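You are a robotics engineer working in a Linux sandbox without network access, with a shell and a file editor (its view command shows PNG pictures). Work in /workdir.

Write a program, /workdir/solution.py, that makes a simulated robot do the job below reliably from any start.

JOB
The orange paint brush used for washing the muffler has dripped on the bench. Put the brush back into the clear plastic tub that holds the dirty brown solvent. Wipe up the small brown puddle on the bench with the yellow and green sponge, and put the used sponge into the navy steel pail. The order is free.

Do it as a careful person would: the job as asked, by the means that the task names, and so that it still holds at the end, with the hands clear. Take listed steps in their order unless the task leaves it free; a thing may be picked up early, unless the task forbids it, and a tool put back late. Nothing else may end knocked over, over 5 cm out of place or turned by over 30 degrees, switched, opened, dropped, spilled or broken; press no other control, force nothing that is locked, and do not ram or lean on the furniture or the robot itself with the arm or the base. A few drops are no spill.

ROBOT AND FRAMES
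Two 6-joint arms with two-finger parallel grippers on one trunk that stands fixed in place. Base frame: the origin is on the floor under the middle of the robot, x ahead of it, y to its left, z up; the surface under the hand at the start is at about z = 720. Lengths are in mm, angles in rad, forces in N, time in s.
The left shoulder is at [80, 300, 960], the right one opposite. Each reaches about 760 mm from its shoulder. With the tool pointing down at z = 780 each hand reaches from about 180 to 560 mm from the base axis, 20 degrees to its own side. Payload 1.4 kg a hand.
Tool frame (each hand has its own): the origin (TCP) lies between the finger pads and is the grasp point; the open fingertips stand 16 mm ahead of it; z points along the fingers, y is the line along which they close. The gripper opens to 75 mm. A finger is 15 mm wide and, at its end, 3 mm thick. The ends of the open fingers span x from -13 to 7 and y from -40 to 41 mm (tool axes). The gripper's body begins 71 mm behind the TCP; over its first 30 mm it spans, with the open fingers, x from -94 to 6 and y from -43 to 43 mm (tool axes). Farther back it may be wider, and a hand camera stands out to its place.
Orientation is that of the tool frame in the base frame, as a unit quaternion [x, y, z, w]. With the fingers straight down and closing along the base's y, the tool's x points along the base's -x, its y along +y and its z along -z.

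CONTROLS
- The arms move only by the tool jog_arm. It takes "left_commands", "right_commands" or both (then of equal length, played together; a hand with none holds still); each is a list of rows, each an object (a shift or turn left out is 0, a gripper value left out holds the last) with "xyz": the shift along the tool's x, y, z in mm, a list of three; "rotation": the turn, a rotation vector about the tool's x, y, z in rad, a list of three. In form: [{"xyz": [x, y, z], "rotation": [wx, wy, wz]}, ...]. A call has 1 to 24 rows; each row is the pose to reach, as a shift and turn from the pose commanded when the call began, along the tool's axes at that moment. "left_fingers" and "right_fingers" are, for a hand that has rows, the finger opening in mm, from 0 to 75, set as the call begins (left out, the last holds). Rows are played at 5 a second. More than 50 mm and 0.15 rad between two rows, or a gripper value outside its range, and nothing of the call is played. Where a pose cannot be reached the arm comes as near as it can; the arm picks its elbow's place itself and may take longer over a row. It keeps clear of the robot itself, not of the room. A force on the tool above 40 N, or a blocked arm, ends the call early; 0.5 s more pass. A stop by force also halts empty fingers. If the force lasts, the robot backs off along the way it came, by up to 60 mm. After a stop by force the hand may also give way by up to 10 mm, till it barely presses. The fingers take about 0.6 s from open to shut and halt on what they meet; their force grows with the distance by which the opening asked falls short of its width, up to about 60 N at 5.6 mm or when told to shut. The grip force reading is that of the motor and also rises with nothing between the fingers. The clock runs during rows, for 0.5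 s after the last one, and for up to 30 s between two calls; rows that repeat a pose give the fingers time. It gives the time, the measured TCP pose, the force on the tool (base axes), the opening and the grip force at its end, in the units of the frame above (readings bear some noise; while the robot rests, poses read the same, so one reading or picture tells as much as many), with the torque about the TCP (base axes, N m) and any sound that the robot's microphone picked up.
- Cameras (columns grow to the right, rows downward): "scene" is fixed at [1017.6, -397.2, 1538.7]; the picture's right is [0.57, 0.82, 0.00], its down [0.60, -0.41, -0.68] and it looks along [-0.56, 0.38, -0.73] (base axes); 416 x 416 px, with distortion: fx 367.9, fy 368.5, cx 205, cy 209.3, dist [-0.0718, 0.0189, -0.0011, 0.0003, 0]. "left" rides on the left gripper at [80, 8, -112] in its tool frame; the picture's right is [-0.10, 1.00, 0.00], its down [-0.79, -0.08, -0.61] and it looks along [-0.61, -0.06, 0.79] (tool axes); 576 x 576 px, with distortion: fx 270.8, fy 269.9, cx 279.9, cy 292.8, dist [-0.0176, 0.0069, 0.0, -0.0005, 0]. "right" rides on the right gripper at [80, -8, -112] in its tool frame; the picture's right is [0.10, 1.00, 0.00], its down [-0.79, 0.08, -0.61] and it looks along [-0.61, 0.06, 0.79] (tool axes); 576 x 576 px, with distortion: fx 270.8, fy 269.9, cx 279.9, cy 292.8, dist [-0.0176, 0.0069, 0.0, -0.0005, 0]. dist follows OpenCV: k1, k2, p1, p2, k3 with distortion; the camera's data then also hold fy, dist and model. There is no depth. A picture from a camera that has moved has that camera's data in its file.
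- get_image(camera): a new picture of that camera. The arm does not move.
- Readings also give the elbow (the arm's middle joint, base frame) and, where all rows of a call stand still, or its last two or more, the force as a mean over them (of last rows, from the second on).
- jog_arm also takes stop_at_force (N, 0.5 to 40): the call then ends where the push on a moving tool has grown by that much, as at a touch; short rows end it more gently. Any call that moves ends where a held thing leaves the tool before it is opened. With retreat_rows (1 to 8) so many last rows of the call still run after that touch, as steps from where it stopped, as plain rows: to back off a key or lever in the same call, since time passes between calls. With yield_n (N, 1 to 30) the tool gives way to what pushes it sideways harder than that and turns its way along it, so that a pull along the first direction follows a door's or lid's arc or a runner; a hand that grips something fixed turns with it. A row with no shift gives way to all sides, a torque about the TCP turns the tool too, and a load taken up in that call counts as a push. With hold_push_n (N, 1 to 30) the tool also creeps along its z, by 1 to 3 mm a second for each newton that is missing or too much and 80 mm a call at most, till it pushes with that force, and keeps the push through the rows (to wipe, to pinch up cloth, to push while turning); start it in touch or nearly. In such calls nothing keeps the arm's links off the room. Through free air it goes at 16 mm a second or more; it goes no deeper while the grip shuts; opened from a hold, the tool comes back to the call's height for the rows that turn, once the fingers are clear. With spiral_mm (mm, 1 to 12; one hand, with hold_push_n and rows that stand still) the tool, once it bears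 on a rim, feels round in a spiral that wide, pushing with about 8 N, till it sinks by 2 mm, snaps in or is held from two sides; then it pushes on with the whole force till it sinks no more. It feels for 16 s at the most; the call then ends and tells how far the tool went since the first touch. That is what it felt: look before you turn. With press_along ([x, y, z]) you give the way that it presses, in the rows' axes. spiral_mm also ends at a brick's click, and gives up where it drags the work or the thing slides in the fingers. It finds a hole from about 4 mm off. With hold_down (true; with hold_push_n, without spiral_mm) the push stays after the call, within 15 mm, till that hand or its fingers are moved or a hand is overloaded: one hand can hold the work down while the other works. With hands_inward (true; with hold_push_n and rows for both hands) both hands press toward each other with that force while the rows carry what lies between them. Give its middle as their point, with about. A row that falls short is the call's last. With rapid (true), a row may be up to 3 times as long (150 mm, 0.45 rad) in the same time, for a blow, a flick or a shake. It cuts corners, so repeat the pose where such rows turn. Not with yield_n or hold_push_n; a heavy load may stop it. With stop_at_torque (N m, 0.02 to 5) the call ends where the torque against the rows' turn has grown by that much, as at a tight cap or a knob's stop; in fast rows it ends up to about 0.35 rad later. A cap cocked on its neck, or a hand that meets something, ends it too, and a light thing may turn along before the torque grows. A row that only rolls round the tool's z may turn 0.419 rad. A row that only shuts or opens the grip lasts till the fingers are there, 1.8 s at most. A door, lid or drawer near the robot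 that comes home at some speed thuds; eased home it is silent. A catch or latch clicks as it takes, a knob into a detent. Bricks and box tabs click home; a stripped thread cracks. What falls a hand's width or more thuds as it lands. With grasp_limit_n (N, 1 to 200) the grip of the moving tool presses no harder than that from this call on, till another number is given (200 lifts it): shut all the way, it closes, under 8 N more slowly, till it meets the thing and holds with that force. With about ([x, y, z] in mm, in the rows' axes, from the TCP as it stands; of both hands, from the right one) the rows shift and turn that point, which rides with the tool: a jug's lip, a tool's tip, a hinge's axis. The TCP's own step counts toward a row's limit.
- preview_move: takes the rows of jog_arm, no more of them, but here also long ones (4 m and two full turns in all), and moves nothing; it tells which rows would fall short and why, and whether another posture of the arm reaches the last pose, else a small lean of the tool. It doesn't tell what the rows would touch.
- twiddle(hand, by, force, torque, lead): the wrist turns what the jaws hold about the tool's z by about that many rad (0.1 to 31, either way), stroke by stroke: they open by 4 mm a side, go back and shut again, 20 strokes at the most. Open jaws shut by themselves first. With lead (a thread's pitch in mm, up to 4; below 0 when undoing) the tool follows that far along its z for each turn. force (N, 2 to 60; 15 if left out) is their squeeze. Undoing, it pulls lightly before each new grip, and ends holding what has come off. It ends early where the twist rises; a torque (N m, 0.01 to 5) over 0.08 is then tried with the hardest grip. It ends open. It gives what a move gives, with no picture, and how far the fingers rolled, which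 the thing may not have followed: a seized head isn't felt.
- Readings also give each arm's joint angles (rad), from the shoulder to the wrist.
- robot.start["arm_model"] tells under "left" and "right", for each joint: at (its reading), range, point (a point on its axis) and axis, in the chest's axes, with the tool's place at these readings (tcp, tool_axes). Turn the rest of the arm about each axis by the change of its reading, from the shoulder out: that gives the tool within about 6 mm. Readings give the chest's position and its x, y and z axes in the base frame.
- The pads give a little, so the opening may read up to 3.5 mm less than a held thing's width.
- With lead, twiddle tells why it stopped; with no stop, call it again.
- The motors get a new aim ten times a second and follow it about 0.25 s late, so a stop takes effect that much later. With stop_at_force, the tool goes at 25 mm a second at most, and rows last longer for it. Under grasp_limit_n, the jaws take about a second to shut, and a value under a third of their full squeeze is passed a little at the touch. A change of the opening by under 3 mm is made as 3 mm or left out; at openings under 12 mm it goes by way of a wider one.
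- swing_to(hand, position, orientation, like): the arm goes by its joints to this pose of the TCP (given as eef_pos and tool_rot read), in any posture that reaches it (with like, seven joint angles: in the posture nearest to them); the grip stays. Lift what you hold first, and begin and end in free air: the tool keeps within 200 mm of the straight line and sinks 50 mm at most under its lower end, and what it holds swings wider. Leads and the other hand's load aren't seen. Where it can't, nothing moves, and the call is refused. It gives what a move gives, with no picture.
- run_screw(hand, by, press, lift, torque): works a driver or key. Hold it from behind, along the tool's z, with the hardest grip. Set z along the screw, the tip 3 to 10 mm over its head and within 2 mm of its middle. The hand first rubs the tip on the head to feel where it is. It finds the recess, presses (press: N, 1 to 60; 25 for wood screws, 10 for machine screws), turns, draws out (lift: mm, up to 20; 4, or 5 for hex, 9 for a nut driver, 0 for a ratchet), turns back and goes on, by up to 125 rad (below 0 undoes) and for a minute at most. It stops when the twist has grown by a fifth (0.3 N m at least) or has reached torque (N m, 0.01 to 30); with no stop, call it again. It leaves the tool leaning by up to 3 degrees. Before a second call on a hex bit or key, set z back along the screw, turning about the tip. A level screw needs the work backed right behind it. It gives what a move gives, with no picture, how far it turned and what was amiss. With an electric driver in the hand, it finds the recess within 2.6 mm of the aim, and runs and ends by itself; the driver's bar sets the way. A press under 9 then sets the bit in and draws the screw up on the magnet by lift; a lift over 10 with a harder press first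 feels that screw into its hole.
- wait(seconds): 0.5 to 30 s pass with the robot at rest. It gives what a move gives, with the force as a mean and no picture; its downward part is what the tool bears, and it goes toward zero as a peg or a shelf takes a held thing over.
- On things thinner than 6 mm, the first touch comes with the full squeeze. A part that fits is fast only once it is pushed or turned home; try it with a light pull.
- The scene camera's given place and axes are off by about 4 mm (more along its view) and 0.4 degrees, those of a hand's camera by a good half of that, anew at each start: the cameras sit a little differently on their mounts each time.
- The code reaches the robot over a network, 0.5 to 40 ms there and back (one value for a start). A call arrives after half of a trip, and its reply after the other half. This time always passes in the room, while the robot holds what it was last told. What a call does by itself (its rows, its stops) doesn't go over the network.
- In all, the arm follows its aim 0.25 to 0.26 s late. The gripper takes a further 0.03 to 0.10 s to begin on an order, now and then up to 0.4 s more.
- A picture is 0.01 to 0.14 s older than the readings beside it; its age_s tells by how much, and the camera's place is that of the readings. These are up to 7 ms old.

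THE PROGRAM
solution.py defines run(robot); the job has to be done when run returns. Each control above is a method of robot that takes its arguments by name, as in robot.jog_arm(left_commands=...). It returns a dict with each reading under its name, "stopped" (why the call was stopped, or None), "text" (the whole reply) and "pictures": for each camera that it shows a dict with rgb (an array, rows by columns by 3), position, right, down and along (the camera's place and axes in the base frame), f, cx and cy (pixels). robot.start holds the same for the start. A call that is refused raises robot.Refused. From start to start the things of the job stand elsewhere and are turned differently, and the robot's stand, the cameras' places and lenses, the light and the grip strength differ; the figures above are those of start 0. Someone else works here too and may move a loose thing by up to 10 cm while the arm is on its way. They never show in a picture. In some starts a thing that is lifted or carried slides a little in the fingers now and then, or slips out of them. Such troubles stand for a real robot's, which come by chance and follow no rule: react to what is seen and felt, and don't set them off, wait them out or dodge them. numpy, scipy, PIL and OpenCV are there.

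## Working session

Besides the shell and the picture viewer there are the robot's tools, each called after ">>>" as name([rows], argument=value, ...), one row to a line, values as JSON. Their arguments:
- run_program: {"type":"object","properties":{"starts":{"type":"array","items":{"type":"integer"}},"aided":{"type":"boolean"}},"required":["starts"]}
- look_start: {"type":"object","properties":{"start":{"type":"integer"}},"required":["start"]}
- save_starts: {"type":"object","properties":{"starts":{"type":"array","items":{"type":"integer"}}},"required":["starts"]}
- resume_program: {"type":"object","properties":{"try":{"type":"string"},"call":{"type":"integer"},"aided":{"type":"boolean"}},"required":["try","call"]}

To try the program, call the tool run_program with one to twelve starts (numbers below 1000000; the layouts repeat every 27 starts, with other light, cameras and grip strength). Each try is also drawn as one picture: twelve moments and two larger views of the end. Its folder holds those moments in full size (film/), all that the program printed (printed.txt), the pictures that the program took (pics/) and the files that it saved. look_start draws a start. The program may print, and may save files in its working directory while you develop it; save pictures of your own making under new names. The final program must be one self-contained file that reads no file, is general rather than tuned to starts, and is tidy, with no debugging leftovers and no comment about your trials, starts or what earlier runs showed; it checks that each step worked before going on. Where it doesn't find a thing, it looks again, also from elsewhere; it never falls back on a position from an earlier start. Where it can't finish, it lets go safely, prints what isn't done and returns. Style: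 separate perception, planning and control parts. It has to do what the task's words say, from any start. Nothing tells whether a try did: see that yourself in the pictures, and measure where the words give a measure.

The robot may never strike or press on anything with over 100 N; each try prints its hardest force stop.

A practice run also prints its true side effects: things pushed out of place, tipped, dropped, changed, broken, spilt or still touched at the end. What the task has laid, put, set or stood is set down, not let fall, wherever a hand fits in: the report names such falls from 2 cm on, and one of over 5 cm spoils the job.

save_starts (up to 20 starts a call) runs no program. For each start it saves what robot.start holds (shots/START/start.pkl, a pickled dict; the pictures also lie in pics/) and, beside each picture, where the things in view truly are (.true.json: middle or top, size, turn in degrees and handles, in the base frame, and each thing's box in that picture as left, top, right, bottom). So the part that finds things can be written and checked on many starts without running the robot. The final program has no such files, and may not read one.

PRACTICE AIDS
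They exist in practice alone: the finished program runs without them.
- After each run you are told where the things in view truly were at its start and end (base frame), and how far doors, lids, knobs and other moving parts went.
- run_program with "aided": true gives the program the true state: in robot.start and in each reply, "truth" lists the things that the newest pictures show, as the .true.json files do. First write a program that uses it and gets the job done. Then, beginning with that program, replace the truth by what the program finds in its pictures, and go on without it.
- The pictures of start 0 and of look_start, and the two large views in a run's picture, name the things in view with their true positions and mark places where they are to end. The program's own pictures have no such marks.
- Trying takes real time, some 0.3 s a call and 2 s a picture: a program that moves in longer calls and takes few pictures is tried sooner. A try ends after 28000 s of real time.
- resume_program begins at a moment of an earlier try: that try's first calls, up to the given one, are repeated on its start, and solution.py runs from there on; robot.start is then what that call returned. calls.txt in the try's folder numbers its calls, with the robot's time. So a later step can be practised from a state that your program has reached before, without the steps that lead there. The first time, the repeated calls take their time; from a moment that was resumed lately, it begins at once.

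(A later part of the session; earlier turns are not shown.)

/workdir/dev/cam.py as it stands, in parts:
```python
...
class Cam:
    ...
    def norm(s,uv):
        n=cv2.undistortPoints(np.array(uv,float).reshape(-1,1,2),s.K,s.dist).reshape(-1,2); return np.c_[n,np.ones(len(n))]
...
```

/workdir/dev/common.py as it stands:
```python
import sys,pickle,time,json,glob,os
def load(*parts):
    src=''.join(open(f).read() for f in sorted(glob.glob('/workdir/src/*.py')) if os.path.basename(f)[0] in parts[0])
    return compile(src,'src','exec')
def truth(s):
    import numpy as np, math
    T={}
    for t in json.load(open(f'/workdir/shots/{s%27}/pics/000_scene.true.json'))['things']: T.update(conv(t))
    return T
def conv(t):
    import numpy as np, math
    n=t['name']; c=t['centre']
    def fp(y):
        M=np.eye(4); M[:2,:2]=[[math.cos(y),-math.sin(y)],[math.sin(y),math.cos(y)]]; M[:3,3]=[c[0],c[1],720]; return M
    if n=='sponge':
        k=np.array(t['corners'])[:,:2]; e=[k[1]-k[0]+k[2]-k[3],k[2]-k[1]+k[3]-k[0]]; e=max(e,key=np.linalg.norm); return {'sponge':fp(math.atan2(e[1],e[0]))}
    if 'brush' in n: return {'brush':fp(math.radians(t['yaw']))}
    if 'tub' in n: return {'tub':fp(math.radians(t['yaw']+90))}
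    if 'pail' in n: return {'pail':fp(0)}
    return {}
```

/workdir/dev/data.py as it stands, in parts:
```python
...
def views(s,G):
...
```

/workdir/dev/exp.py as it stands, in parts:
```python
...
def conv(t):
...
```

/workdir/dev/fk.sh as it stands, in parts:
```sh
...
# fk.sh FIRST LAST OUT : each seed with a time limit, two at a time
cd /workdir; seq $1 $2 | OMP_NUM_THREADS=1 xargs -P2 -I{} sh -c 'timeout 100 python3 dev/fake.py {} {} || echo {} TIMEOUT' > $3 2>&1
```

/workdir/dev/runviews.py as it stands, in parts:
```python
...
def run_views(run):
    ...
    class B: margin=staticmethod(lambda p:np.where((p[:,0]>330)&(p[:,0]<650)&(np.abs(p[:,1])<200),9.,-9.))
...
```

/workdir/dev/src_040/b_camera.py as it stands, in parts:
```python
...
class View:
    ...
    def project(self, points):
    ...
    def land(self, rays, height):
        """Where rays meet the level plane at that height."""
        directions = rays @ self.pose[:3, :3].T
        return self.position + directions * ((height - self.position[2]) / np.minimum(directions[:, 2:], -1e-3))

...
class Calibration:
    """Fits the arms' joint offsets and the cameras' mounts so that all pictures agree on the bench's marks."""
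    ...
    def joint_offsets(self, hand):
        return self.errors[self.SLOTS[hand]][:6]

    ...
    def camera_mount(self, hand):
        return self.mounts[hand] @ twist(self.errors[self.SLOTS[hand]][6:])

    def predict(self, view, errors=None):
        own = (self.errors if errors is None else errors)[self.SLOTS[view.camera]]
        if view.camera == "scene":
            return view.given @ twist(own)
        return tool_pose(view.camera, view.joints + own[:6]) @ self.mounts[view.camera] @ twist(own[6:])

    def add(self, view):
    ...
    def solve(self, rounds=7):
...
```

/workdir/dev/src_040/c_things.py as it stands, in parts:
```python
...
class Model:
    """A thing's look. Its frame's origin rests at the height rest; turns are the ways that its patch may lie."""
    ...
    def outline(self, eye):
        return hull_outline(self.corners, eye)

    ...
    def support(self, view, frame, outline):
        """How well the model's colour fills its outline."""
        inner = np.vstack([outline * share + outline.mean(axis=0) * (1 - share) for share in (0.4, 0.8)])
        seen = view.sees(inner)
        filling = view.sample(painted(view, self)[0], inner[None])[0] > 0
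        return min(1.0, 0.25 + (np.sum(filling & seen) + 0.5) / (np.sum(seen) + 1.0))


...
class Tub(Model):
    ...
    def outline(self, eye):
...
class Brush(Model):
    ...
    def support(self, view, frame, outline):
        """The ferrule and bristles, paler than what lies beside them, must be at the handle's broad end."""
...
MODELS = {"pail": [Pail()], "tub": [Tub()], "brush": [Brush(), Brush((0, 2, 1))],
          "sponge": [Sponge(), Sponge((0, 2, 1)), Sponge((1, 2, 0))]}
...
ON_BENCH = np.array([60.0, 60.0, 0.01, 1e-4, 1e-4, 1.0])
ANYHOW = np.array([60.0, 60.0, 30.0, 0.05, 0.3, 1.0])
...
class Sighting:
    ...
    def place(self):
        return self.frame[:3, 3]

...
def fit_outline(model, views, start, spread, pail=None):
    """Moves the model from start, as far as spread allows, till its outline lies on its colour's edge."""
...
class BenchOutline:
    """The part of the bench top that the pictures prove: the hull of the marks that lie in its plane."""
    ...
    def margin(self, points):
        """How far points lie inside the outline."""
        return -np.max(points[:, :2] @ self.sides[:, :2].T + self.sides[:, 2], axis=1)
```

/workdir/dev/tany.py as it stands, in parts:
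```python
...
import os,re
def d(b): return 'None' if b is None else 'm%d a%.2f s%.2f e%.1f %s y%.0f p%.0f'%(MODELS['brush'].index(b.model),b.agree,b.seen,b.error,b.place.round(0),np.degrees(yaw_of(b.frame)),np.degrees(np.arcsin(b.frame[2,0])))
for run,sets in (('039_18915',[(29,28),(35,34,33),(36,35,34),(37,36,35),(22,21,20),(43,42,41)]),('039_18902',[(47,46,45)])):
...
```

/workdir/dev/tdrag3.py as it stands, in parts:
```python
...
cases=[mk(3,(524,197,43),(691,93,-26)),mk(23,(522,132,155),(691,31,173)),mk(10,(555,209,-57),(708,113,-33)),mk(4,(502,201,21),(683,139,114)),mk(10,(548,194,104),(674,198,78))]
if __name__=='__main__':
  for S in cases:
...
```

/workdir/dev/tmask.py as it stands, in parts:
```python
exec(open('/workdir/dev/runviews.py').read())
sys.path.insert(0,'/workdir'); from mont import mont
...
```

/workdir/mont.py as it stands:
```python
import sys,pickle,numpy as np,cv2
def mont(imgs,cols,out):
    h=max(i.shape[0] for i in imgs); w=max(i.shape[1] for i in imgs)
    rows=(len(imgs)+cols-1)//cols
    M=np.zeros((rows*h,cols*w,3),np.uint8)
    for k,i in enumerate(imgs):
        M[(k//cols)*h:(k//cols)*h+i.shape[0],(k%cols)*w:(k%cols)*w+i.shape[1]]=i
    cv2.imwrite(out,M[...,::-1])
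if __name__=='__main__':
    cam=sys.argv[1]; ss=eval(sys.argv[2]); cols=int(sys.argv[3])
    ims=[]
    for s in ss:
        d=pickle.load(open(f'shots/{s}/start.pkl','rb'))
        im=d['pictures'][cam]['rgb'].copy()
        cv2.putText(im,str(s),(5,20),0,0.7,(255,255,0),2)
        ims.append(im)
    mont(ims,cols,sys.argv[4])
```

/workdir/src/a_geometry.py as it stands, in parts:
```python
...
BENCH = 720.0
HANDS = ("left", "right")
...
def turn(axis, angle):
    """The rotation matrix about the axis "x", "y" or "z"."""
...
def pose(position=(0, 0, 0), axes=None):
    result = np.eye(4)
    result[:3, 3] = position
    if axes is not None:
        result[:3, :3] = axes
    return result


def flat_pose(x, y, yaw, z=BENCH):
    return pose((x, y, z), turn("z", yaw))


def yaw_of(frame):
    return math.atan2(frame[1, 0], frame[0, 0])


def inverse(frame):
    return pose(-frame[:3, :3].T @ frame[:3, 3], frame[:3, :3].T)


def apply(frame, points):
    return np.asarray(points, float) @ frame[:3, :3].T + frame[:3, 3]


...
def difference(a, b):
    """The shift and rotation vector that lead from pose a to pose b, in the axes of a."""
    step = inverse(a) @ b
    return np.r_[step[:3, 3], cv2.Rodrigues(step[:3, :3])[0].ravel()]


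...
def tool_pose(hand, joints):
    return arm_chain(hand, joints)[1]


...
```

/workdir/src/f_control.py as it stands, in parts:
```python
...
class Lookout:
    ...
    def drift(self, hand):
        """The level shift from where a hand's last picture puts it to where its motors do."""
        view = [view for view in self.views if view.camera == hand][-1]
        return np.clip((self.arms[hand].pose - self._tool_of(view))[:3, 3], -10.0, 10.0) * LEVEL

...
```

View /workdir/v/a.png

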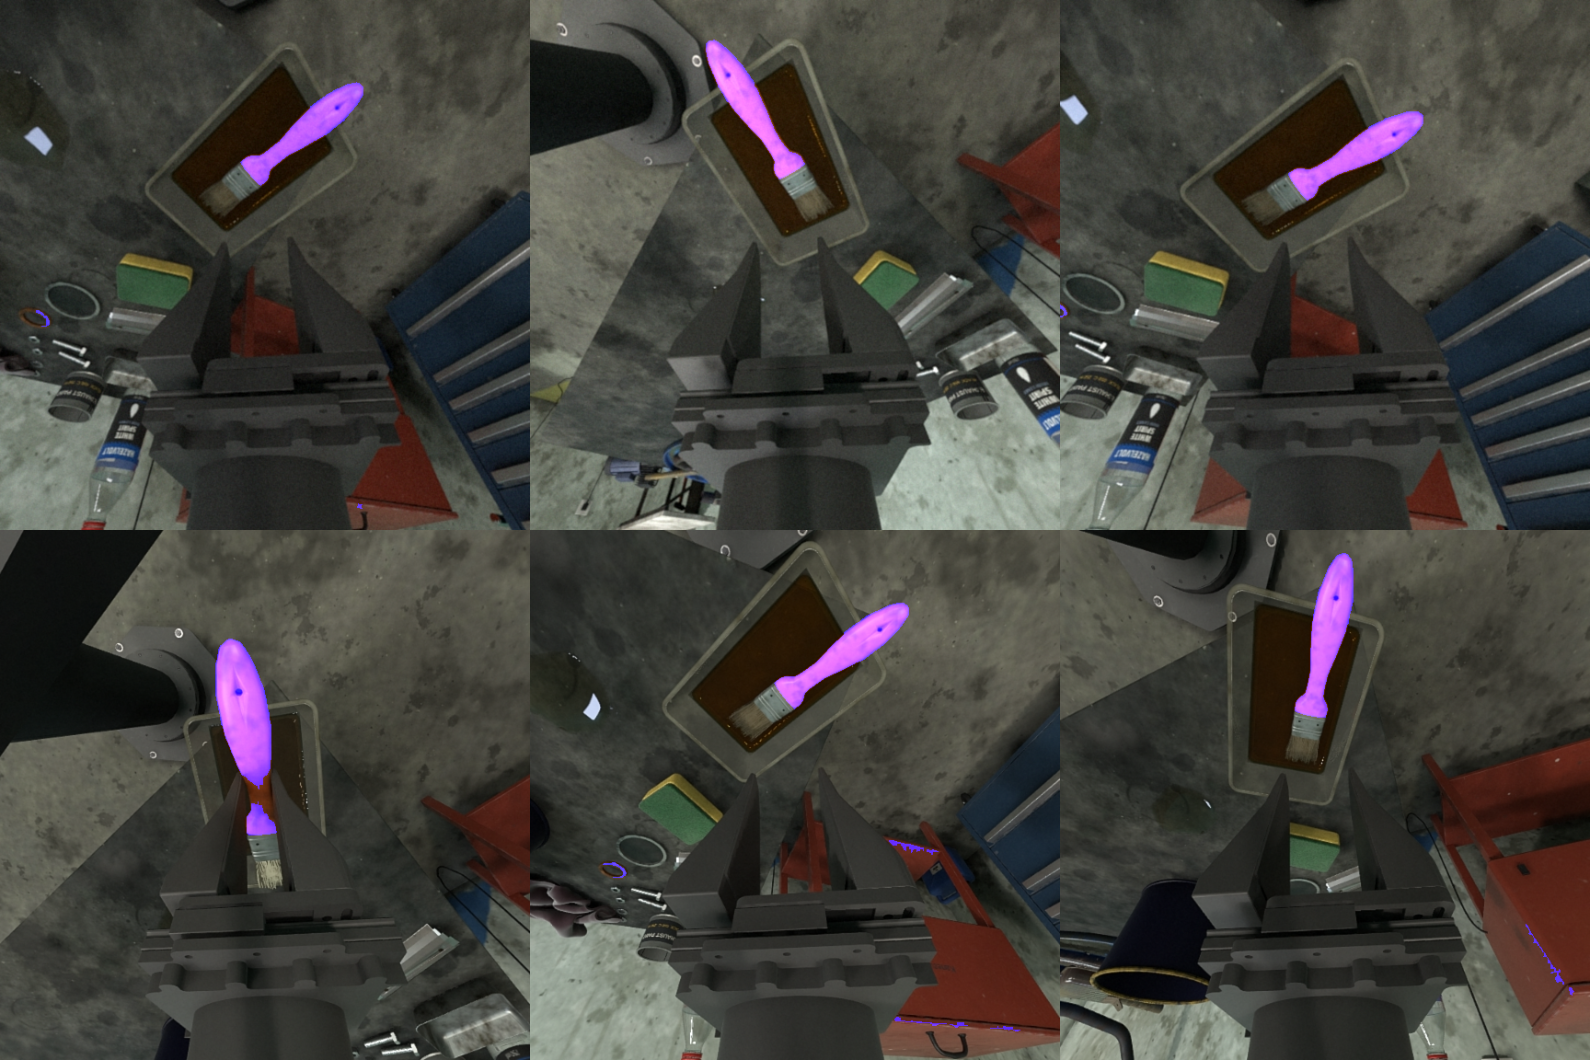

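```bash
cd /workdir && cat > dev/tany3.py <<'EOF'
exec(open('/workdir/dev/runviews.py').read())
def d(b): return 'None' if b is None else 'm%d a%.2f s%.2f e%.1f %s y%.0f p%.0f'%(MODELS['brush'].index(b.model),b.agree,b.seen,b.error,b.place.round(0),np.degrees(yaw_of(b.frame)),np.degrees(np.arcsin(b.frame[2,0])))
m=MODELS['brush'][0]; ims=[]
for run,kss,c,yaw in (('043_54026',[(17,18),(20,21,22)],(386,273,760),-20),('043_54024',[(13,14),(16,17,18)],(332,225,761),-33)):
  V=run_views(run); T=pose(c,turn('z',np.radians(yaw))@turn('y',np.radians(19)))
  for ks in kss:
    vs=[V[k+2] for k in ks]; f=fit_outline(m,vs,T,ANYHOW); print(ks,d(f),'|',[d(fit_outline(m,[v],T,ANYHOW)) for v in vs])
    for v in vs:
        dd=difference(v.given,v.pose); print('   pose-given',dd[:3],np.degrees(dd[3:]),'joints',v.joints)
    for v in vs[:2]:
        o=apply(f.frame,m.outline(apply(inverse(f.frame),v.position))); print('   sup',Model.support(m,v,f.frame,o),m.support(v,f.frame,o))
        im=cv2.resize(v.rgb,None,fx=2,fy=2)
        P=v.project(o)*2
        for p in P: cv2.circle(im,(int(p[0]),int(p[1])),1,(0,255,0),-1)
        o=apply(T,m.outline(apply(inverse(T),v.position)))
        for p in v.project(o)*2: cv2.circle(im,(int(p[0]),int(p[1])),1,(0,100,255),-1)
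        cc=P.mean(0).astype(int); cc=np.clip(cc,200,1152-200); ims.append(im[cc[1]-200:cc[1]+200,cc[0]-200:cc[0]+200])
sys.path.insert(0,'/workdir'); from mont import mont; mont(ims,4,'/workdir/v/a.png')
EOF
python dev/tany3.py
```

```text
(17, 18) m0 a0.72 s1.00 e3.4 [381. 274. 762.] y-19 p-27 | ['m0 a0.99 s1.00 e5.2 [383. 272. 762.] y-21 p-18', 'm0 a0.99 s1.00 e5.2 [373. 271. 748.] y-20 p-17']
   pose-given [ 7.78 -0.26 -3.88] [ 1.97 -2.2   0.22] joints [-0.02  0.47  1.56  1.1   0.04 -0.63]
   pose-given [ -4.92 -19.8    5.81] [-0.49 -2.63 -0.69] joints [-0.21  0.47  1.56  1.1   0.04  0.56]
   sup 1.0 0.9945454545454545
   sup 1.0 0.9945454545454545
(20, 21, 22) m0 a0.68 s1.00 e2.3 [383. 268. 772.] y-20 p-25 | ['m0 a0.99 s1.00 e5.3 [383. 275. 767.] y-20 p-17', 'm0 a0.99 s1.00 e4.8 [383. 272. 762.] y-21 p-18', 'm0 a0.99 s1.00 e5.6 [383. 264. 763.] y-20 p-17']
   pose-given [ 5.93 -0.36 -7.94] [ 0.91 -2.37  0.26] joints [-0.1   0.47  1.66  0.99  0.04 -0.02]
   pose-given [ 7.62 -0.78 -3.39] [ 2.03 -2.19  0.18] joints [ 0.02  0.42  1.74  0.97  0.04 -0.71]
   pose-given [-0.73 -2.51 -1.08] [-1.05 -2.69 -0.75] joints [-0.22  0.41  1.75  0.96  0.04  0.64]
   sup 0.8667883211678832 0.8620603848706038
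   sup 1.0 0.9945454545454545
(13, 14) m0 a0.99 s1.00 e2.5 [347. 219. 766.] y-34 p-22 | ['m0 a0.90 s1.00 e7.5 [345. 221. 765.] y-33 p-27', 'm0 a0.89 s1.00 e6.7 [345. 219. 758.] y-35 p-24']
   pose-given [-8.98 -1.92  6.55] [-3.96 -1.5   0.67] joints [-0.16  0.4   1.7   1.12 -0.02 -0.57]
   pose-given [ 0.91  1.95 13.12] [-3.02  2.06  2.78] joints [-0.38  0.38  1.69  1.14 -0.01  0.59]
   sup 1.0 0.9945454545454545
   sup 1.0 0.9945454545454545
(16, 17, 18) m0 a0.59 s1.00 e2.4 [345. 214. 780.] y-35 p-29 | ['None', 'm0 a0.89 s1.00 e7.2 [345. 222. 767.] y-33 p-26', 'm0 a0.99 s1.00 e5.3 [345. 209. 764.] y-34 p-19']
   pose-given [-1.26 11.7   3.14] [-3.65  0.49  3.67] joints [-0.25  0.38  1.76  1.05 -0.01  0.02]
   pose-given [-8.61 -0.59  3.5 ] [-3.71 -1.71  0.6 ] joints [-0.13  0.34  1.84  1.02 -0.01 -0.65]
   pose-given [-0.92  5.34 14.  ] [-3.84  1.96  1.68] joints [-0.38  0.33  1.85  1.02 -0.01  0.68]
   sup 0.5602189781021898 0.48586264100862636
   sup 1.0 0.9945454545454545
```

View /workdir/v/a.png

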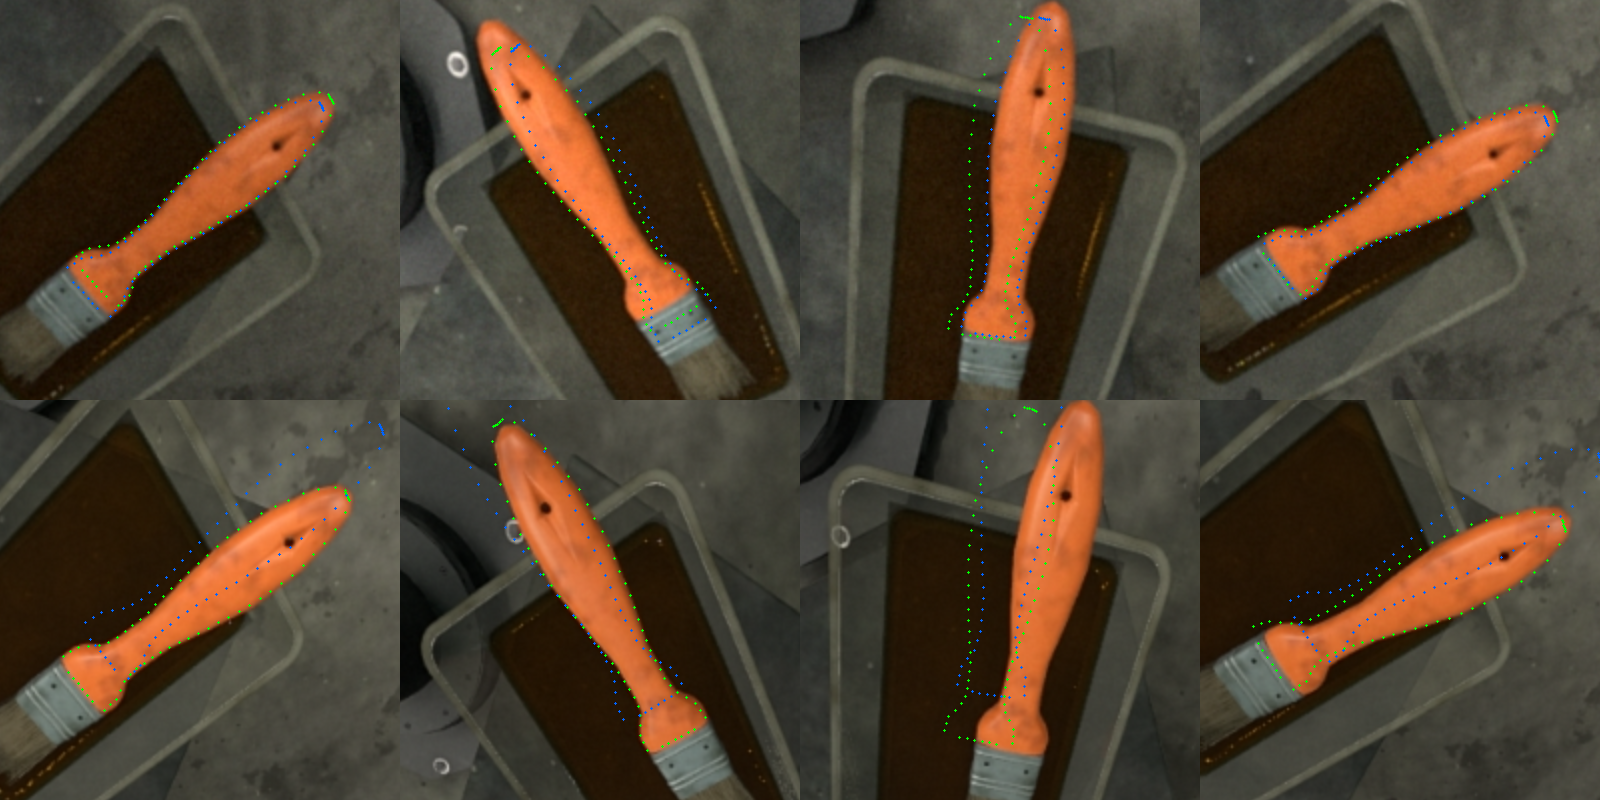

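```bash
cd /workdir && cat dev/tcal2.py | head -40; cat dev/data.py; cat > dev/tfloor.py <<'EOF'
exec(open('/workdir/dev/runviews.py').read())
def replay(V,upto,limit=None):
    mounts={h:inverse(tool_pose(h,v.joints))@v.given for h in HANDS for v in V[:3] if v.camera==h}
    C=Calibration(mounts); at={}
    for i,v in enumerate(V[:upto]):
        v.pose=C.predict(v)
        if v.camera!='scene' or i==0:
            C.add(v); C.solve()
        at[i]=v.pose.copy()
        if i==8: B=BenchOutline(C); C.bench=B if limit else None
    return C,B,at
if __name__=='__main__':
  for run,n in (('043_54026',25),('043_54024',21)):
    V=run_views(run); C,B,at=replay(V,n)
    idx={id(v):i-2 for i,v in enumerate(V)}
    for a,b,ra,rb in C.pairs:
        A,Bv=C.views[a],C.views[b]
        if idx[id(A)]<10: continue
        pa,pb=A.land(ra,BENCH),Bv.land(rb,BENCH)
        print(run,idx[id(A)],idx[id(Bv)],len(ra),'mean',pa.mean(0)[:2].round(0),'inside %.2f'%np.mean(B.margin(pa)>-10),'gap %.1f'%np.median(np.linalg.norm(pa-pb,axis=1)),'base %.0f'%np.linalg.norm(A.position-Bv.position))
EOF
python dev/tfloor.py
```

```text
import sys,re; sys.path.insert(0,'/workdir/dev'); sys.path.insert(0,'/workdir')
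from runviews import *
run,k=sys.argv[1].split(':'); k=int(k)+2; V=run_views(run)
mounts={v.camera:inverse(tool_pose(v.camera,v.joints))@v.given for v in V[:3] if v.camera!='scene'}
C=Calibration(mounts)
for i,v in enumerate(V[:k+1]):
    v.pose=C.predict(v)
    if i<3 or v.camera!='scene': C.add(v); C.solve()
for h in HANDS: print(h,'joint',np.degrees(C.joint_offsets(h)),'mount',C.errors[C.SLOTS[h]][6:9],np.degrees(C.errors[C.SLOTS[h]][9:]))
print('scene',C.errors[24:27],np.degrees(C.errors[27:]))
for i,v in enumerate(V[:k+1]):
    if v.camera=='scene': continue
    h=v.camera; M=tool_pose(h,v.joints+C.joint_offsets(h)); S=v.pose@inverse(C.camera_mount(h))
    print(i-2,h,'q',v.joints,'beyond %.1f'%solve_joints(h,tool_pose(h,v.joints))[1],'M',M[:3,3].round(0),'drift',(M-S)[:3,3].round(1),'rot',np.degrees(difference(M,S)[3:]).round(1), 'dq',np.degrees(solve_joints(h,S)[0]-v.joints).round(1))
v=V[k]; M=tool_pose(h,v.joints+C.joint_offsets(h))
for p in eval(sys.argv[2]) if len(sys.argv)>2 else []:
    T=pose(p,M[:3,:3]); print(p,solve_joints(h,T),solve_joints(h,C.read_pose(h,T)))
from mont import mont
ims=[]
for idx in [j for j,w in enumerate(C.views) if any(w is V[int(a)+2] for a in sys.argv[3].split(','))] if len(sys.argv)>3 else []:
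    w=C.views[idx]; im=cv2.resize((255*(w.rgb/255.)**.6).astype(np.uint8),(800,800))
    for a,b,ra,rb in C.pairs:
        if idx in (a,b):
            if b==idx: a,b,ra,rb=b,a,rb,ra
            pa=w.land(ra,BENCH); pb=C.views[b].land(rb,BENCH); g=np.linalg.norm(pa-pb,axis=1)
            print(idx,'with',[j-2 for j,x in enumerate(V) if x is C.views[b]],C.views[b].camera,len(ra),'gap',np.percentile(g,[50,90]))
            for p,gg in zip(w.project(pa)*800/576,g): cv2.circle(im,(int(p[0]),int(p[1])),3,(0,255,0) if gg<1.5 else (255,0,0),1)
    ims.append(im)
if ims: mont(ims,2,'/workdir/v/a.png')
import sys; sys.path.insert(0,'/workdir/dev'); sys.path.insert(0,'/workdir')
from common import *
def views(s,G):
    run=glob.glob(f'/workdir/runs/01[1-3]_start{s}')[0]; D=pickle.load(open(run+'/views.pkl','rb')); V=[]
    T={}; mounts={}
    for t in D['truth0']: T.update(conv(t))
    for d,tag in zip(D['views'],D['tags']):
        v=G['View'].__new__(G['View']); v.__dict__.update(d); v.tag=tag; v.colours=None; v.masks={}
        for t in d.get('truth',[]): T.update(conv(t))
        if v.camera!='scene' and 'finger_corners' in G: v.open[:]=1; G['hide_own_hand'](v,v.given@G['inverse'](mounts.setdefault(v.camera,G['inverse'](G['tool_pose'](v.camera,v.joints))@v.given)),75)
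        v.T=dict(T); V.append(v)
    return V,D
043_54026 10 2 57 mean [524.  41.] inside 1.00 gap 0.8 base 174
043_54026 10 3 53 mean [503.  31.] inside 1.00 gap 0.9 base 165
043_54026 10 5 52 mean [528.  44.] inside 1.00 gap 0.8 base 192
043_54026 10 0 36 mean [522.   9.] inside 1.00 gap 0.9 base 409
043_54026 10 4 33 mean [490.  15.] inside 1.00 gap 1.2 base 391
043_54026 10 -1 31 mean [493.  53.] inside 1.00 gap 1.0 base 260
043_54026 10 1 31 mean [484.  62.] inside 0.97 gap 1.1 base 241
043_54026 11 0 44 mean [521. -16.] inside 1.00 gap 0.9 base 400
043_54026 11 10 41 mean [502.  37.] inside 1.00 gap 0.7 base 41
043_54026 11 4 38 mean [484. -36.] inside 1.00 gap 1.0 base 378
043_54026 11 1 37 mean [472.  66.] inside 0.97 gap 0.7 base 217
043_54026 11 5 35 mean [508.  34.] inside 1.00 gap 0.6 base 160
043_54026 11 2 32 mean [496.  66.] inside 1.00 gap 1.0 base 138
043_54026 11 3 31 mean [502.  30.] inside 1.00 gap 0.8 base 127
043_54026 12 2 59 mean [507.  58.] inside 1.00 gap 0.8 base 147
043_54026 12 5 59 mean [519.  25.] inside 1.00 gap 0.8 base 173
043_54026 12 11 56 mean [490.  29.] inside 1.00 gap 0.7 base 26
043_54026 12 6 50 mean [505.  16.] inside 1.00 gap 0.9 base 243
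043_54026 12 10 44 mean [505.  47.] inside 1.00 gap 0.7 base 53
043_54026 12 -1 41 mean [483.  47.] inside 1.00 gap 1.2 base 227
043_54026 12 1 34 mean [490.  57.] inside 1.00 gap 1.0 base 198
043_54026 13 10 52 mean [497.  40.] inside 1.00 gap 0.6 base 25
043_54026 13 12 48 mean [461.  37.] inside 1.00 gap 0.8 base 46
043_54026 13 11 46 mean [486.  29.] inside 1.00 gap 0.9 base 48
043_54026 13 5 45 mean [506.  18.] inside 1.00 gap 0.7 base 205
043_54026 13 2 40 mean [503.  49.] inside 1.00 gap 0.8 base 184
043_54026 13 3 37 mean [511.  34.] inside 1.00 gap 0.9 base 172
043_54026 13 1 34 mean [497.  51.] inside 0.97 gap 1.0 base 227
043_54026 14 11 58 mean [468.  49.] inside 1.00 gap 0.7 base 52
043_54026 14 13 50 mean [362.  18.] inside 0.50 gap 2.4 base 8
043_54026 14 10 42 mean [338. -40.] inside 0.26 gap 17.5 base 25
043_54026 14 12 41 mean [460.  39.] inside 0.98 gap 0.9 base 51
043_54026 14 2 32 mean [507.  24.] inside 1.00 gap 0.9 base 189
043_54026 14 1 29 mean [483.  47.] inside 0.97 gap 1.0 base 227
043_54026 14 3 29 mean [510.  20.] inside 1.00 gap 1.0 base 174
043_54026 15 -2 15 mean [387.  31.] inside 0.93 gap 2.8 base 1089
043_54026 15 3 58 mean [392.  -1.] inside 1.00 gap 2.8 base 205
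043_54026 15 2 49 mean [414.  32.] inside 1.00 gap 2.9 base 278
043_54026 15 5 47 mean [419. -58.] inside 1.00 gap 2.3 base 314
043_54026 15 6 47 mean [413. -21.] inside 0.98 gap 2.3 base 395
043_54026 15 4 40 mean [ 421. -110.] inside 0.97 gap 2.5 base 572
043_54026 15 -1 38 mean [348. 338.] inside 0.00 gap 6.8 base 42
043_54026 16 2 57 mean [417.  28.] inside 0.98 gap 0.9 base 283
043_54026 16 15 53 mean [354. 303.] inside 0.00 gap 8.6 base 32
043_54026 16 0 49 mean [411. -70.] inside 1.00 gap 1.1 base 603
043_54026 16 -1 47 mean [370. 229.] inside 0.51 gap 2.9 base 16
043_54026 16 4 45 mean [ 422. -105.] inside 1.00 gap 1.2 base 575
043_54026 16 5 42 mean [424. -60.] inside 1.00 gap 1.0 base 319
043_54026 16 1 38 mean [358. 230.] inside 0.00 gap 38.6 base 49
043_54026 17 -2 24 mean [538. 115.] inside 1.00 gap 1.0 base 1057
043_54026 17 2 52 mean [519. 118.] inside 0.98 gap 0.8 base 216
043_54026 17 6 52 mean [507.  96.] inside 1.00 gap 0.7 base 334
043_54026 17 5 46 mean [570. 112.] inside 1.00 gap 0.7 base 252
043_54026 17 13 45 mean [486.  77.] inside 1.00 gap 0.8 base 190
043_54026 17 1 38 mean [474. 156.] inside 0.95 gap 0.8 base 50
043_54026 17 10 38 mean [484.  84.] inside 1.00 gap 0.7 base 201
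043_54026 18 -1 48 mean [416. 348.] inside 0.00 gap 7.7 base 31
043_54026 18 16 43 mean [371. 268.] inside 0.00 gap 4.3 base 26
043_54026 18 3 38 mean [440.  65.] inside 0.97 gap 16.6 base 226
043_54026 18 15 38 mean [411. 278.] inside 0.00 gap 13.8 base 38
043_54026 18 1 32 mean [298.  90.] inside 0.03 gap 34.3 base 46
043_54026 18 5 27 mean [519.  77.] inside 1.00 gap 21.3 base 333
043_54026 18 6 27 mean [408.  19.] inside 0.93 gap 15.7 base 415
043_54026 20 -2 13 mean [410.  71.] inside 1.00 gap 1.1 base 1105
043_54026 20 13 54 mean [484.  56.] inside 1.00 gap 1.0 base 223
043_54026 20 1 53 mean [437.  64.] inside 0.98 gap 1.3 base 55
043_54026 20 11 52 mean [471.  69.] inside 1.00 gap 1.0 base 216
043_54026 20 16 52 mean [398. 267.] inside 0.40 gap 14.7 base 19
043_54026 20 10 50 mean [503.  44.] inside 1.00 gap 1.0 base 235
043_54026 20 12 50 mean [482.  55.] inside 1.00 gap 1.1 base 201
043_54026 21 -2 16 mean [527. 118.] inside 1.00 gap 0.8 base 1075
043_54026 21 -1 54 mean [415. 134.] inside 1.00 gap 1.0 base 81
043_54026 21 11 52 mean [477. 112.] inside 1.00 gap 0.6 base 165
043_54026 21 17 51 mean [495. 150.] inside 0.92 gap 0.9 base 27
043_54026 21 3 45 mean [429. 152.] inside 1.00 gap 0.7 base 147
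043_54026 21 12 43 mean [478. 107.] inside 1.00 gap 0.7 base 151
043_54026 21 2 38 mean [519. 129.] inside 1.00 gap 0.9 base 220
043_54026 22 18 52 mean [389. 223.] inside 0.00 gap 1.5 base 16
043_54026 22 1 51 mean [529. 196.] inside 0.90 gap 11.7 base 60
043_54026 22 20 45 mean [389. 295.] inside 0.00 gap 17.4 base 44
043_54026 22 16 41 mean [383. 255.] inside 0.00 gap 5.5 base 27
043_54026 22 15 39 mean [403. 245.] inside 0.00 gap 20.4 base 47
043_54026 22 -1 35 mean [474. 209.] inside 0.86 gap 9.9 base 24
043_54026 22 10 18 mean [453. -10.] inside 0.83 gap 25.1 base 264
043_54024 10 -1 49 mean [409. 343.] inside 0.00 gap 11.1 base 68
043_54024 10 1 45 mean [559. 218.] inside 0.93 gap 5.5 base 56
043_54024 10 3 35 mean [405. -23.] inside 1.00 gap 3.1 base 158
043_54024 10 0 22 mean [ 332. -243.] inside 0.91 gap 1.6 base 546
043_54024 10 5 15 mean [ 412. -163.] inside 1.00 gap 1.2 base 272
043_54024 10 7 15 mean [ 302. -232.] inside 0.33 gap 1.1 base 257
043_54024 10 4 14 mean [311.  -5.] inside 1.00 gap 3.6 base 517
043_54024 11 10 56 mean [355. 246.] inside 0.00 gap 3.2 base 30
043_54024 11 -1 42 mean [393. 346.] inside 0.00 gap 11.4 base 51
043_54024 11 1 38 mean [491. 319.] inside 0.00 gap 35.3 base 62
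043_54024 11 3 30 mean [426.  -8.] inside 0.97 gap 2.3 base 156
043_54024 11 4 24 mean [326. -92.] inside 1.00 gap 0.8 base 516
043_54024 11 6 22 mean [328. -18.] inside 1.00 gap 2.4 base 333
043_54024 11 0 14 mean [ 342. -226.] inside 1.00 gap 0.7 base 542
043_54024 12 10 60 mean [387. 304.] inside 0.00 gap 3.6 base 35
043_54024 12 1 55 mean [500. 312.] inside 0.00 gap 35.1 base 62
043_54024 12 11 55 mean [354. 300.] inside 0.00 gap 1.9 base 7
043_54024 12 -1 48 mean [398. 344.] inside 0.00 gap 9.4 base 45
043_54024 12 6 27 mean [320. -48.] inside 0.96 gap 3.1 base 338
043_54024 12 3 24 mean [417. -71.] inside 1.00 gap 1.9 base 161
043_54024 12 4 24 mean [ 328. -104.] inside 0.96 gap 2.5 base 520
043_54024 13 0 58 mean [532.   8.] inside 1.00 gap 1.4 base 486
043_54024 13 1 56 mean [480.  50.] inside 1.00 gap 2.3 base 95
043_54024 13 3 56 mean [488.  43.] inside 1.00 gap 2.6 base 98
043_54024 13 11 56 mean [333. 366.] inside 0.00 gap 29.9 base 59
043_54024 13 2 53 mean [521.  28.] inside 1.00 gap 2.1 base 185
043_54024 13 6 52 mean [476.  44.] inside 1.00 gap 2.0 base 276
043_54024 13 10 52 mean [327. 356.] inside 0.00 gap 31.1 base 61
043_54024 14 1 55 mean [546. 174.] inside 0.95 gap 1.9 base 37
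043_54024 14 12 54 mean [451. 292.] inside 0.00 gap 7.8 base 29
043_54024 14 3 49 mean [499. 141.] inside 1.00 gap 5.0 base 179
043_54024 14 5 49 mean [620. 125.] inside 1.00 gap 3.4 base 290
043_54024 14 2 46 mean [584. 139.] inside 0.91 gap 3.8 base 258
043_54024 14 10 45 mean [461. 310.] inside 0.00 gap 7.8 base 41
043_54024 14 13 43 mean [409.  58.] inside 1.00 gap 3.8 base 83
043_54024 16 -1 57 mean [395. 346.] inside 0.00 gap 10.9 base 54
043_54024 16 11 55 mean [406. 349.] inside 0.00 gap 1.6 base 8
043_54024 16 12 53 mean [397. 344.] inside 0.00 gap 2.1 base 10
043_54024 16 1 51 mean [392.   9.] inside 0.98 gap 6.8 base 70
043_54024 16 7 51 mean [ 419. -105.] inside 1.00 gap 2.4 base 242
043_54024 16 9 51 mean [ 406. -125.] inside 1.00 gap 2.4 base 261
043_54024 16 10 51 mean [394. 328.] inside 0.00 gap 2.6 base 35
043_54024 17 5 57 mean [562.  60.] inside 1.00 gap 4.2 base 223
043_54024 17 11 52 mean [316. 364.] inside 0.00 gap 28.4 base 54
043_54024 17 12 52 mean [321. 360.] inside 0.00 gap 29.2 base 59
043_54024 17 13 50 mean [479.  64.] inside 0.98 gap 2.4 base 17
043_54024 17 4 47 mean [519.  38.] inside 1.00 gap 2.4 base 464
043_54024 17 3 45 mean [497.  49.] inside 1.00 gap 4.8 base 103
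043_54024 17 6 44 mean [520.  40.] inside 1.00 gap 3.7 base 280
043_54024 18 14 58 mean [371. 191.] inside 0.00 gap 4.7 base 14
043_54024 18 12 52 mean [404. 248.] inside 0.00 gap 6.4 base 37
043_54024 18 1 50 mean [551. 189.] inside 1.00 gap 8.0 base 42
043_54024 18 -1 48 mean [437. 313.] inside 0.02 gap 8.2 base 16
043_54024 18 10 42 mean [424. 294.] inside 0.00 gap 7.7 base 55
043_54024 18 5 40 mean [639. 119.] inside 1.00 gap 5.5 base 299
043_54024 18 11 39 mean [373. 199.] inside 0.00 gap 7.4 base 42
```

```bash
cd /workdir && nproc; free -g | head -2; cat dev/common.py | head -30; python - <<'EOF'
import glob,pickle
for d in sorted(glob.glob('runs/0[3-4]*')):
    try: D=pickle.load(open(d+'/views.pkl','rb'))
    except Exception as e: continue
    n=sum(bool(x.get('truth')) for x in D)
    if n: print(d.split('/')[1],len(D),n,end=' | ')
EOF
```

```text
2
               total        used        free      shared  buff/cache   available
Mem:               3           0           3           0           0           3
import sys,pickle,time,json,glob,os
def load(*parts):
    src=''.join(open(f).read() for f in sorted(glob.glob('/workdir/src/*.py')) if os.path.basename(f)[0] in parts[0])
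    return compile(src,'src','exec')
def truth(s):
    import numpy as np, math
    T={}
    for t in json.load(open(f'/workdir/shots/{s%27}/pics/000_scene.true.json'))['things']: T.update(conv(t))
    return T
def conv(t):
    import numpy as np, math
    n=t['name']; c=t['centre']
    def fp(y):
        M=np.eye(4); M[:2,:2]=[[math.cos(y),-math.sin(y)],[math.sin(y),math.cos(y)]]; M[:3,3]=[c[0],c[1],720]; return M
    if n=='sponge':
        k=np.array(t['corners'])[:,:2]; e=[k[1]-k[0]+k[2]-k[3],k[2]-k[1]+k[3]-k[0]]; e=max(e,key=np.linalg.norm); return {'sponge':fp(math.atan2(e[1],e[0]))}
    if 'brush' in n: return {'brush':fp(math.radians(t['yaw']))}
    if 'tub' in n: return {'tub':fp(math.radians(t['yaw']+90))}
    if 'pail' in n: return {'pail':fp(0)}
    return {}
035_start16204 61 58 | 035_start16214 64 61 | 035_start16221 60 57 | 035_start16223 406 403 | 036_start16207 25 22 | 036_start16212 24 21 | 036_start16223 37 34 | 037_start16204 58 55 | 037_start16223 65 62 | 038_start16223 13 10 | 038_start18904 12 9 | 038_start18910 12 9 | 038_start18914 12 9 | 038_start18921 12 9 | 038_start18923 13 10 | 038_start21604 12 9 | 038_start21610 12 9 | 038_start21623 12 9 | 038_start27004 12 9 | 038_start27023 12 9 | 038_start2704 12 9 | 039_start18900 66 63 | 039_start18902 107 104 | 039_start18903 81 78 | 039_start18905 84 81 | 039_start18906 85 82 | 039_start18908 106 103 | 039_start18909 107 104 | 039_start18911 95 92 | 039_start18913 85 82 | 039_start18915 174 171 | 039_start18917 76 73 | 039_start18920 60 57 | 040_start18900 28 25 | 040_start18902 26 23 | 040_start18904 28 25 | 040_start18906 38 35 | 040_start18907 27 24 | 040_start18910 31 28 | 040_start18912 33 30 | 040_start18914 33 30 | 040_start18915 25 22 | 040_start18916 35 32 | 040_start18918 27 24 | 040_start18921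 30 27 | 
```

```bash
cd /workdir && cat > dev/tfloor2.py <<'EOF'
import os; os.environ['OMP_NUM_THREADS']='1'; os.environ['OPENBLAS_NUM_THREADS']='1'
exec(open('/workdir/dev/runviews.py').read()); cv2.setNumThreads(1)
class Far(Calibration):
    def _match(s,view,marks,other):
        if np.linalg.norm(view.position-s.views[other].position)<110: return None
        return super()._match(view,marks,other)
class Lim(Calibration):
    bench=None
    def _match(s,view,marks,other):
        if np.linalg.norm(view.position-s.views[other].position)>=110: return super()._match(view,marks,other)
        if s.bench is None: return None
        ok=np.flatnonzero(s.bench.margin(view.land(marks[0],BENCH))>0)
        if len(ok)<12: return None
        r=super()._match(view,(marks[0][ok],marks[1][ok]),other)
        return None if r is None else (ok[r[0]],r[1])
VAR={'now':Calibration,'far':Far,'lim':Lim}
def tframe(n,t):
    if n=='sponge':
        if t['centre'][2]>739 or 'corners' not in t: return None
    if n=='brush' and t['centre'][2]>728: return None
    f=conv(t)[n]; f[2,3]=MODELS[n][0].rest; return f
def one(a):
    run,var=a; V=run_views(run)[:34]
    mounts={h:inverse(tool_pose(h,v.joints))@v.given for h in HANDS for v in V[:3] if v.camera==h}
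    C=VAR[var](mounts); out=[]; tub={'043_54026':(403,261,67),'043_54024':(345,199,-123)}.get(run)
    for i,v in enumerate(V):
        v.pose=C.predict(v); n0=len(C.pairs)
        if v.camera!='scene' or i==0: C.add(v); C.solve()
        if i==8: C.bench=BenchOutline(C)
        if i<9 or v.camera=='scene': continue
        h=v.camera; drift=(tool_pose(h,v.joints+C.joint_offsets(h))-v.pose@inverse(C.camera_mount(h)))[:3,3]
        out.append((run,i,'drift',np.linalg.norm(drift[:2]),len(C.pairs)-n0))
        T={n:tframe(n,t) for n,t in v.truth.items()}
        if tub: T['tub']=flat_pose(tub[0],tub[1],np.radians(tub[2]+90),BENCH)
        for n,f in T.items():
            if f is None: continue
            s=fit_outline(MODELS[n][0],[v],f,ON_BENCH)
            if s is not None and s.agree>.8 and s.seen>.25 and s.error<5: out.append((run,i,n,np.linalg.norm((s.place-f[:3,3])[:2]),s.error))
        v.colours=None; v.masks={}
    return var,out
if __name__=='__main__':
    import multiprocessing as mp
    runs=[d.split('/')[-1].replace('_start','_') for d in sorted(glob.glob('/workdir/runs/03[579]_*')+glob.glob('/workdir/runs/040_*')) if '16223' not in d]+['043_54026','043_54024']
    R={v:[] for v in VAR}
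    with mp.Pool(2) as P:
        for var,o in P.imap_unordered(one,[(r,v) for r in runs for v in VAR]): R[var]+=o
    pickle.dump(R,open('/workdir/dev/floor.pkl','wb'))
    for n in ('tub','sponge','brush','pail','drift'):
        for v in VAR:
            e=[x[3] for x in R[v] if x[2]==n]; print(n,v,len(e),np.percentile(e,[50,75,90,97,100]))
    for v in VAR: print(v,'no partner',np.mean([x[4]==0 for x in R[v] if x[2]=='drift']))
EOF
time python dev/tfloor2.py
```

```text
tub now 62 [ 6.82 10.93 12.54 13.63 18.38]
tub far 61 [ 6.46 10.51 12.25 13.57 18.61]
tub lim 61 [ 6.49 10.29 12.23 13.53 18.58]
sponge now 163 [ 7.7  13.69 14.87 15.88 17.99]
sponge far 162 [ 7.58 13.18 14.73 15.58 17.57]
sponge lim 161 [ 7.41 13.07 14.6  15.43 17.54]
brush now 175 [ 5.53  9.91 12.46 14.02 17.01]
brush far 175 [ 5.98  9.73 11.8  13.79 16.21]
brush lim 176 [ 6.    9.76 12.15 13.84 16.15]
pail now 7 [ 9.5  11.34 13.43 13.86 14.05]
pail far 7 [ 9.41 11.37 13.57 14.38 14.72]
pail lim 7 [ 9.34 11.2  13.29 13.97 14.26]
drift now 481 [1.19 1.68 2.37 3.03 8.01]
drift far 481 [1.13 1.61 2.19 2.73 4.07]
drift lim 481 [1.13 1.62 2.2  2.73 4.  ]
now no partner 0.0
far no partner 0.0
lim no partner 0.0
real	7m46.867s
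user	14m52.669s
sys	0m22.967s
```

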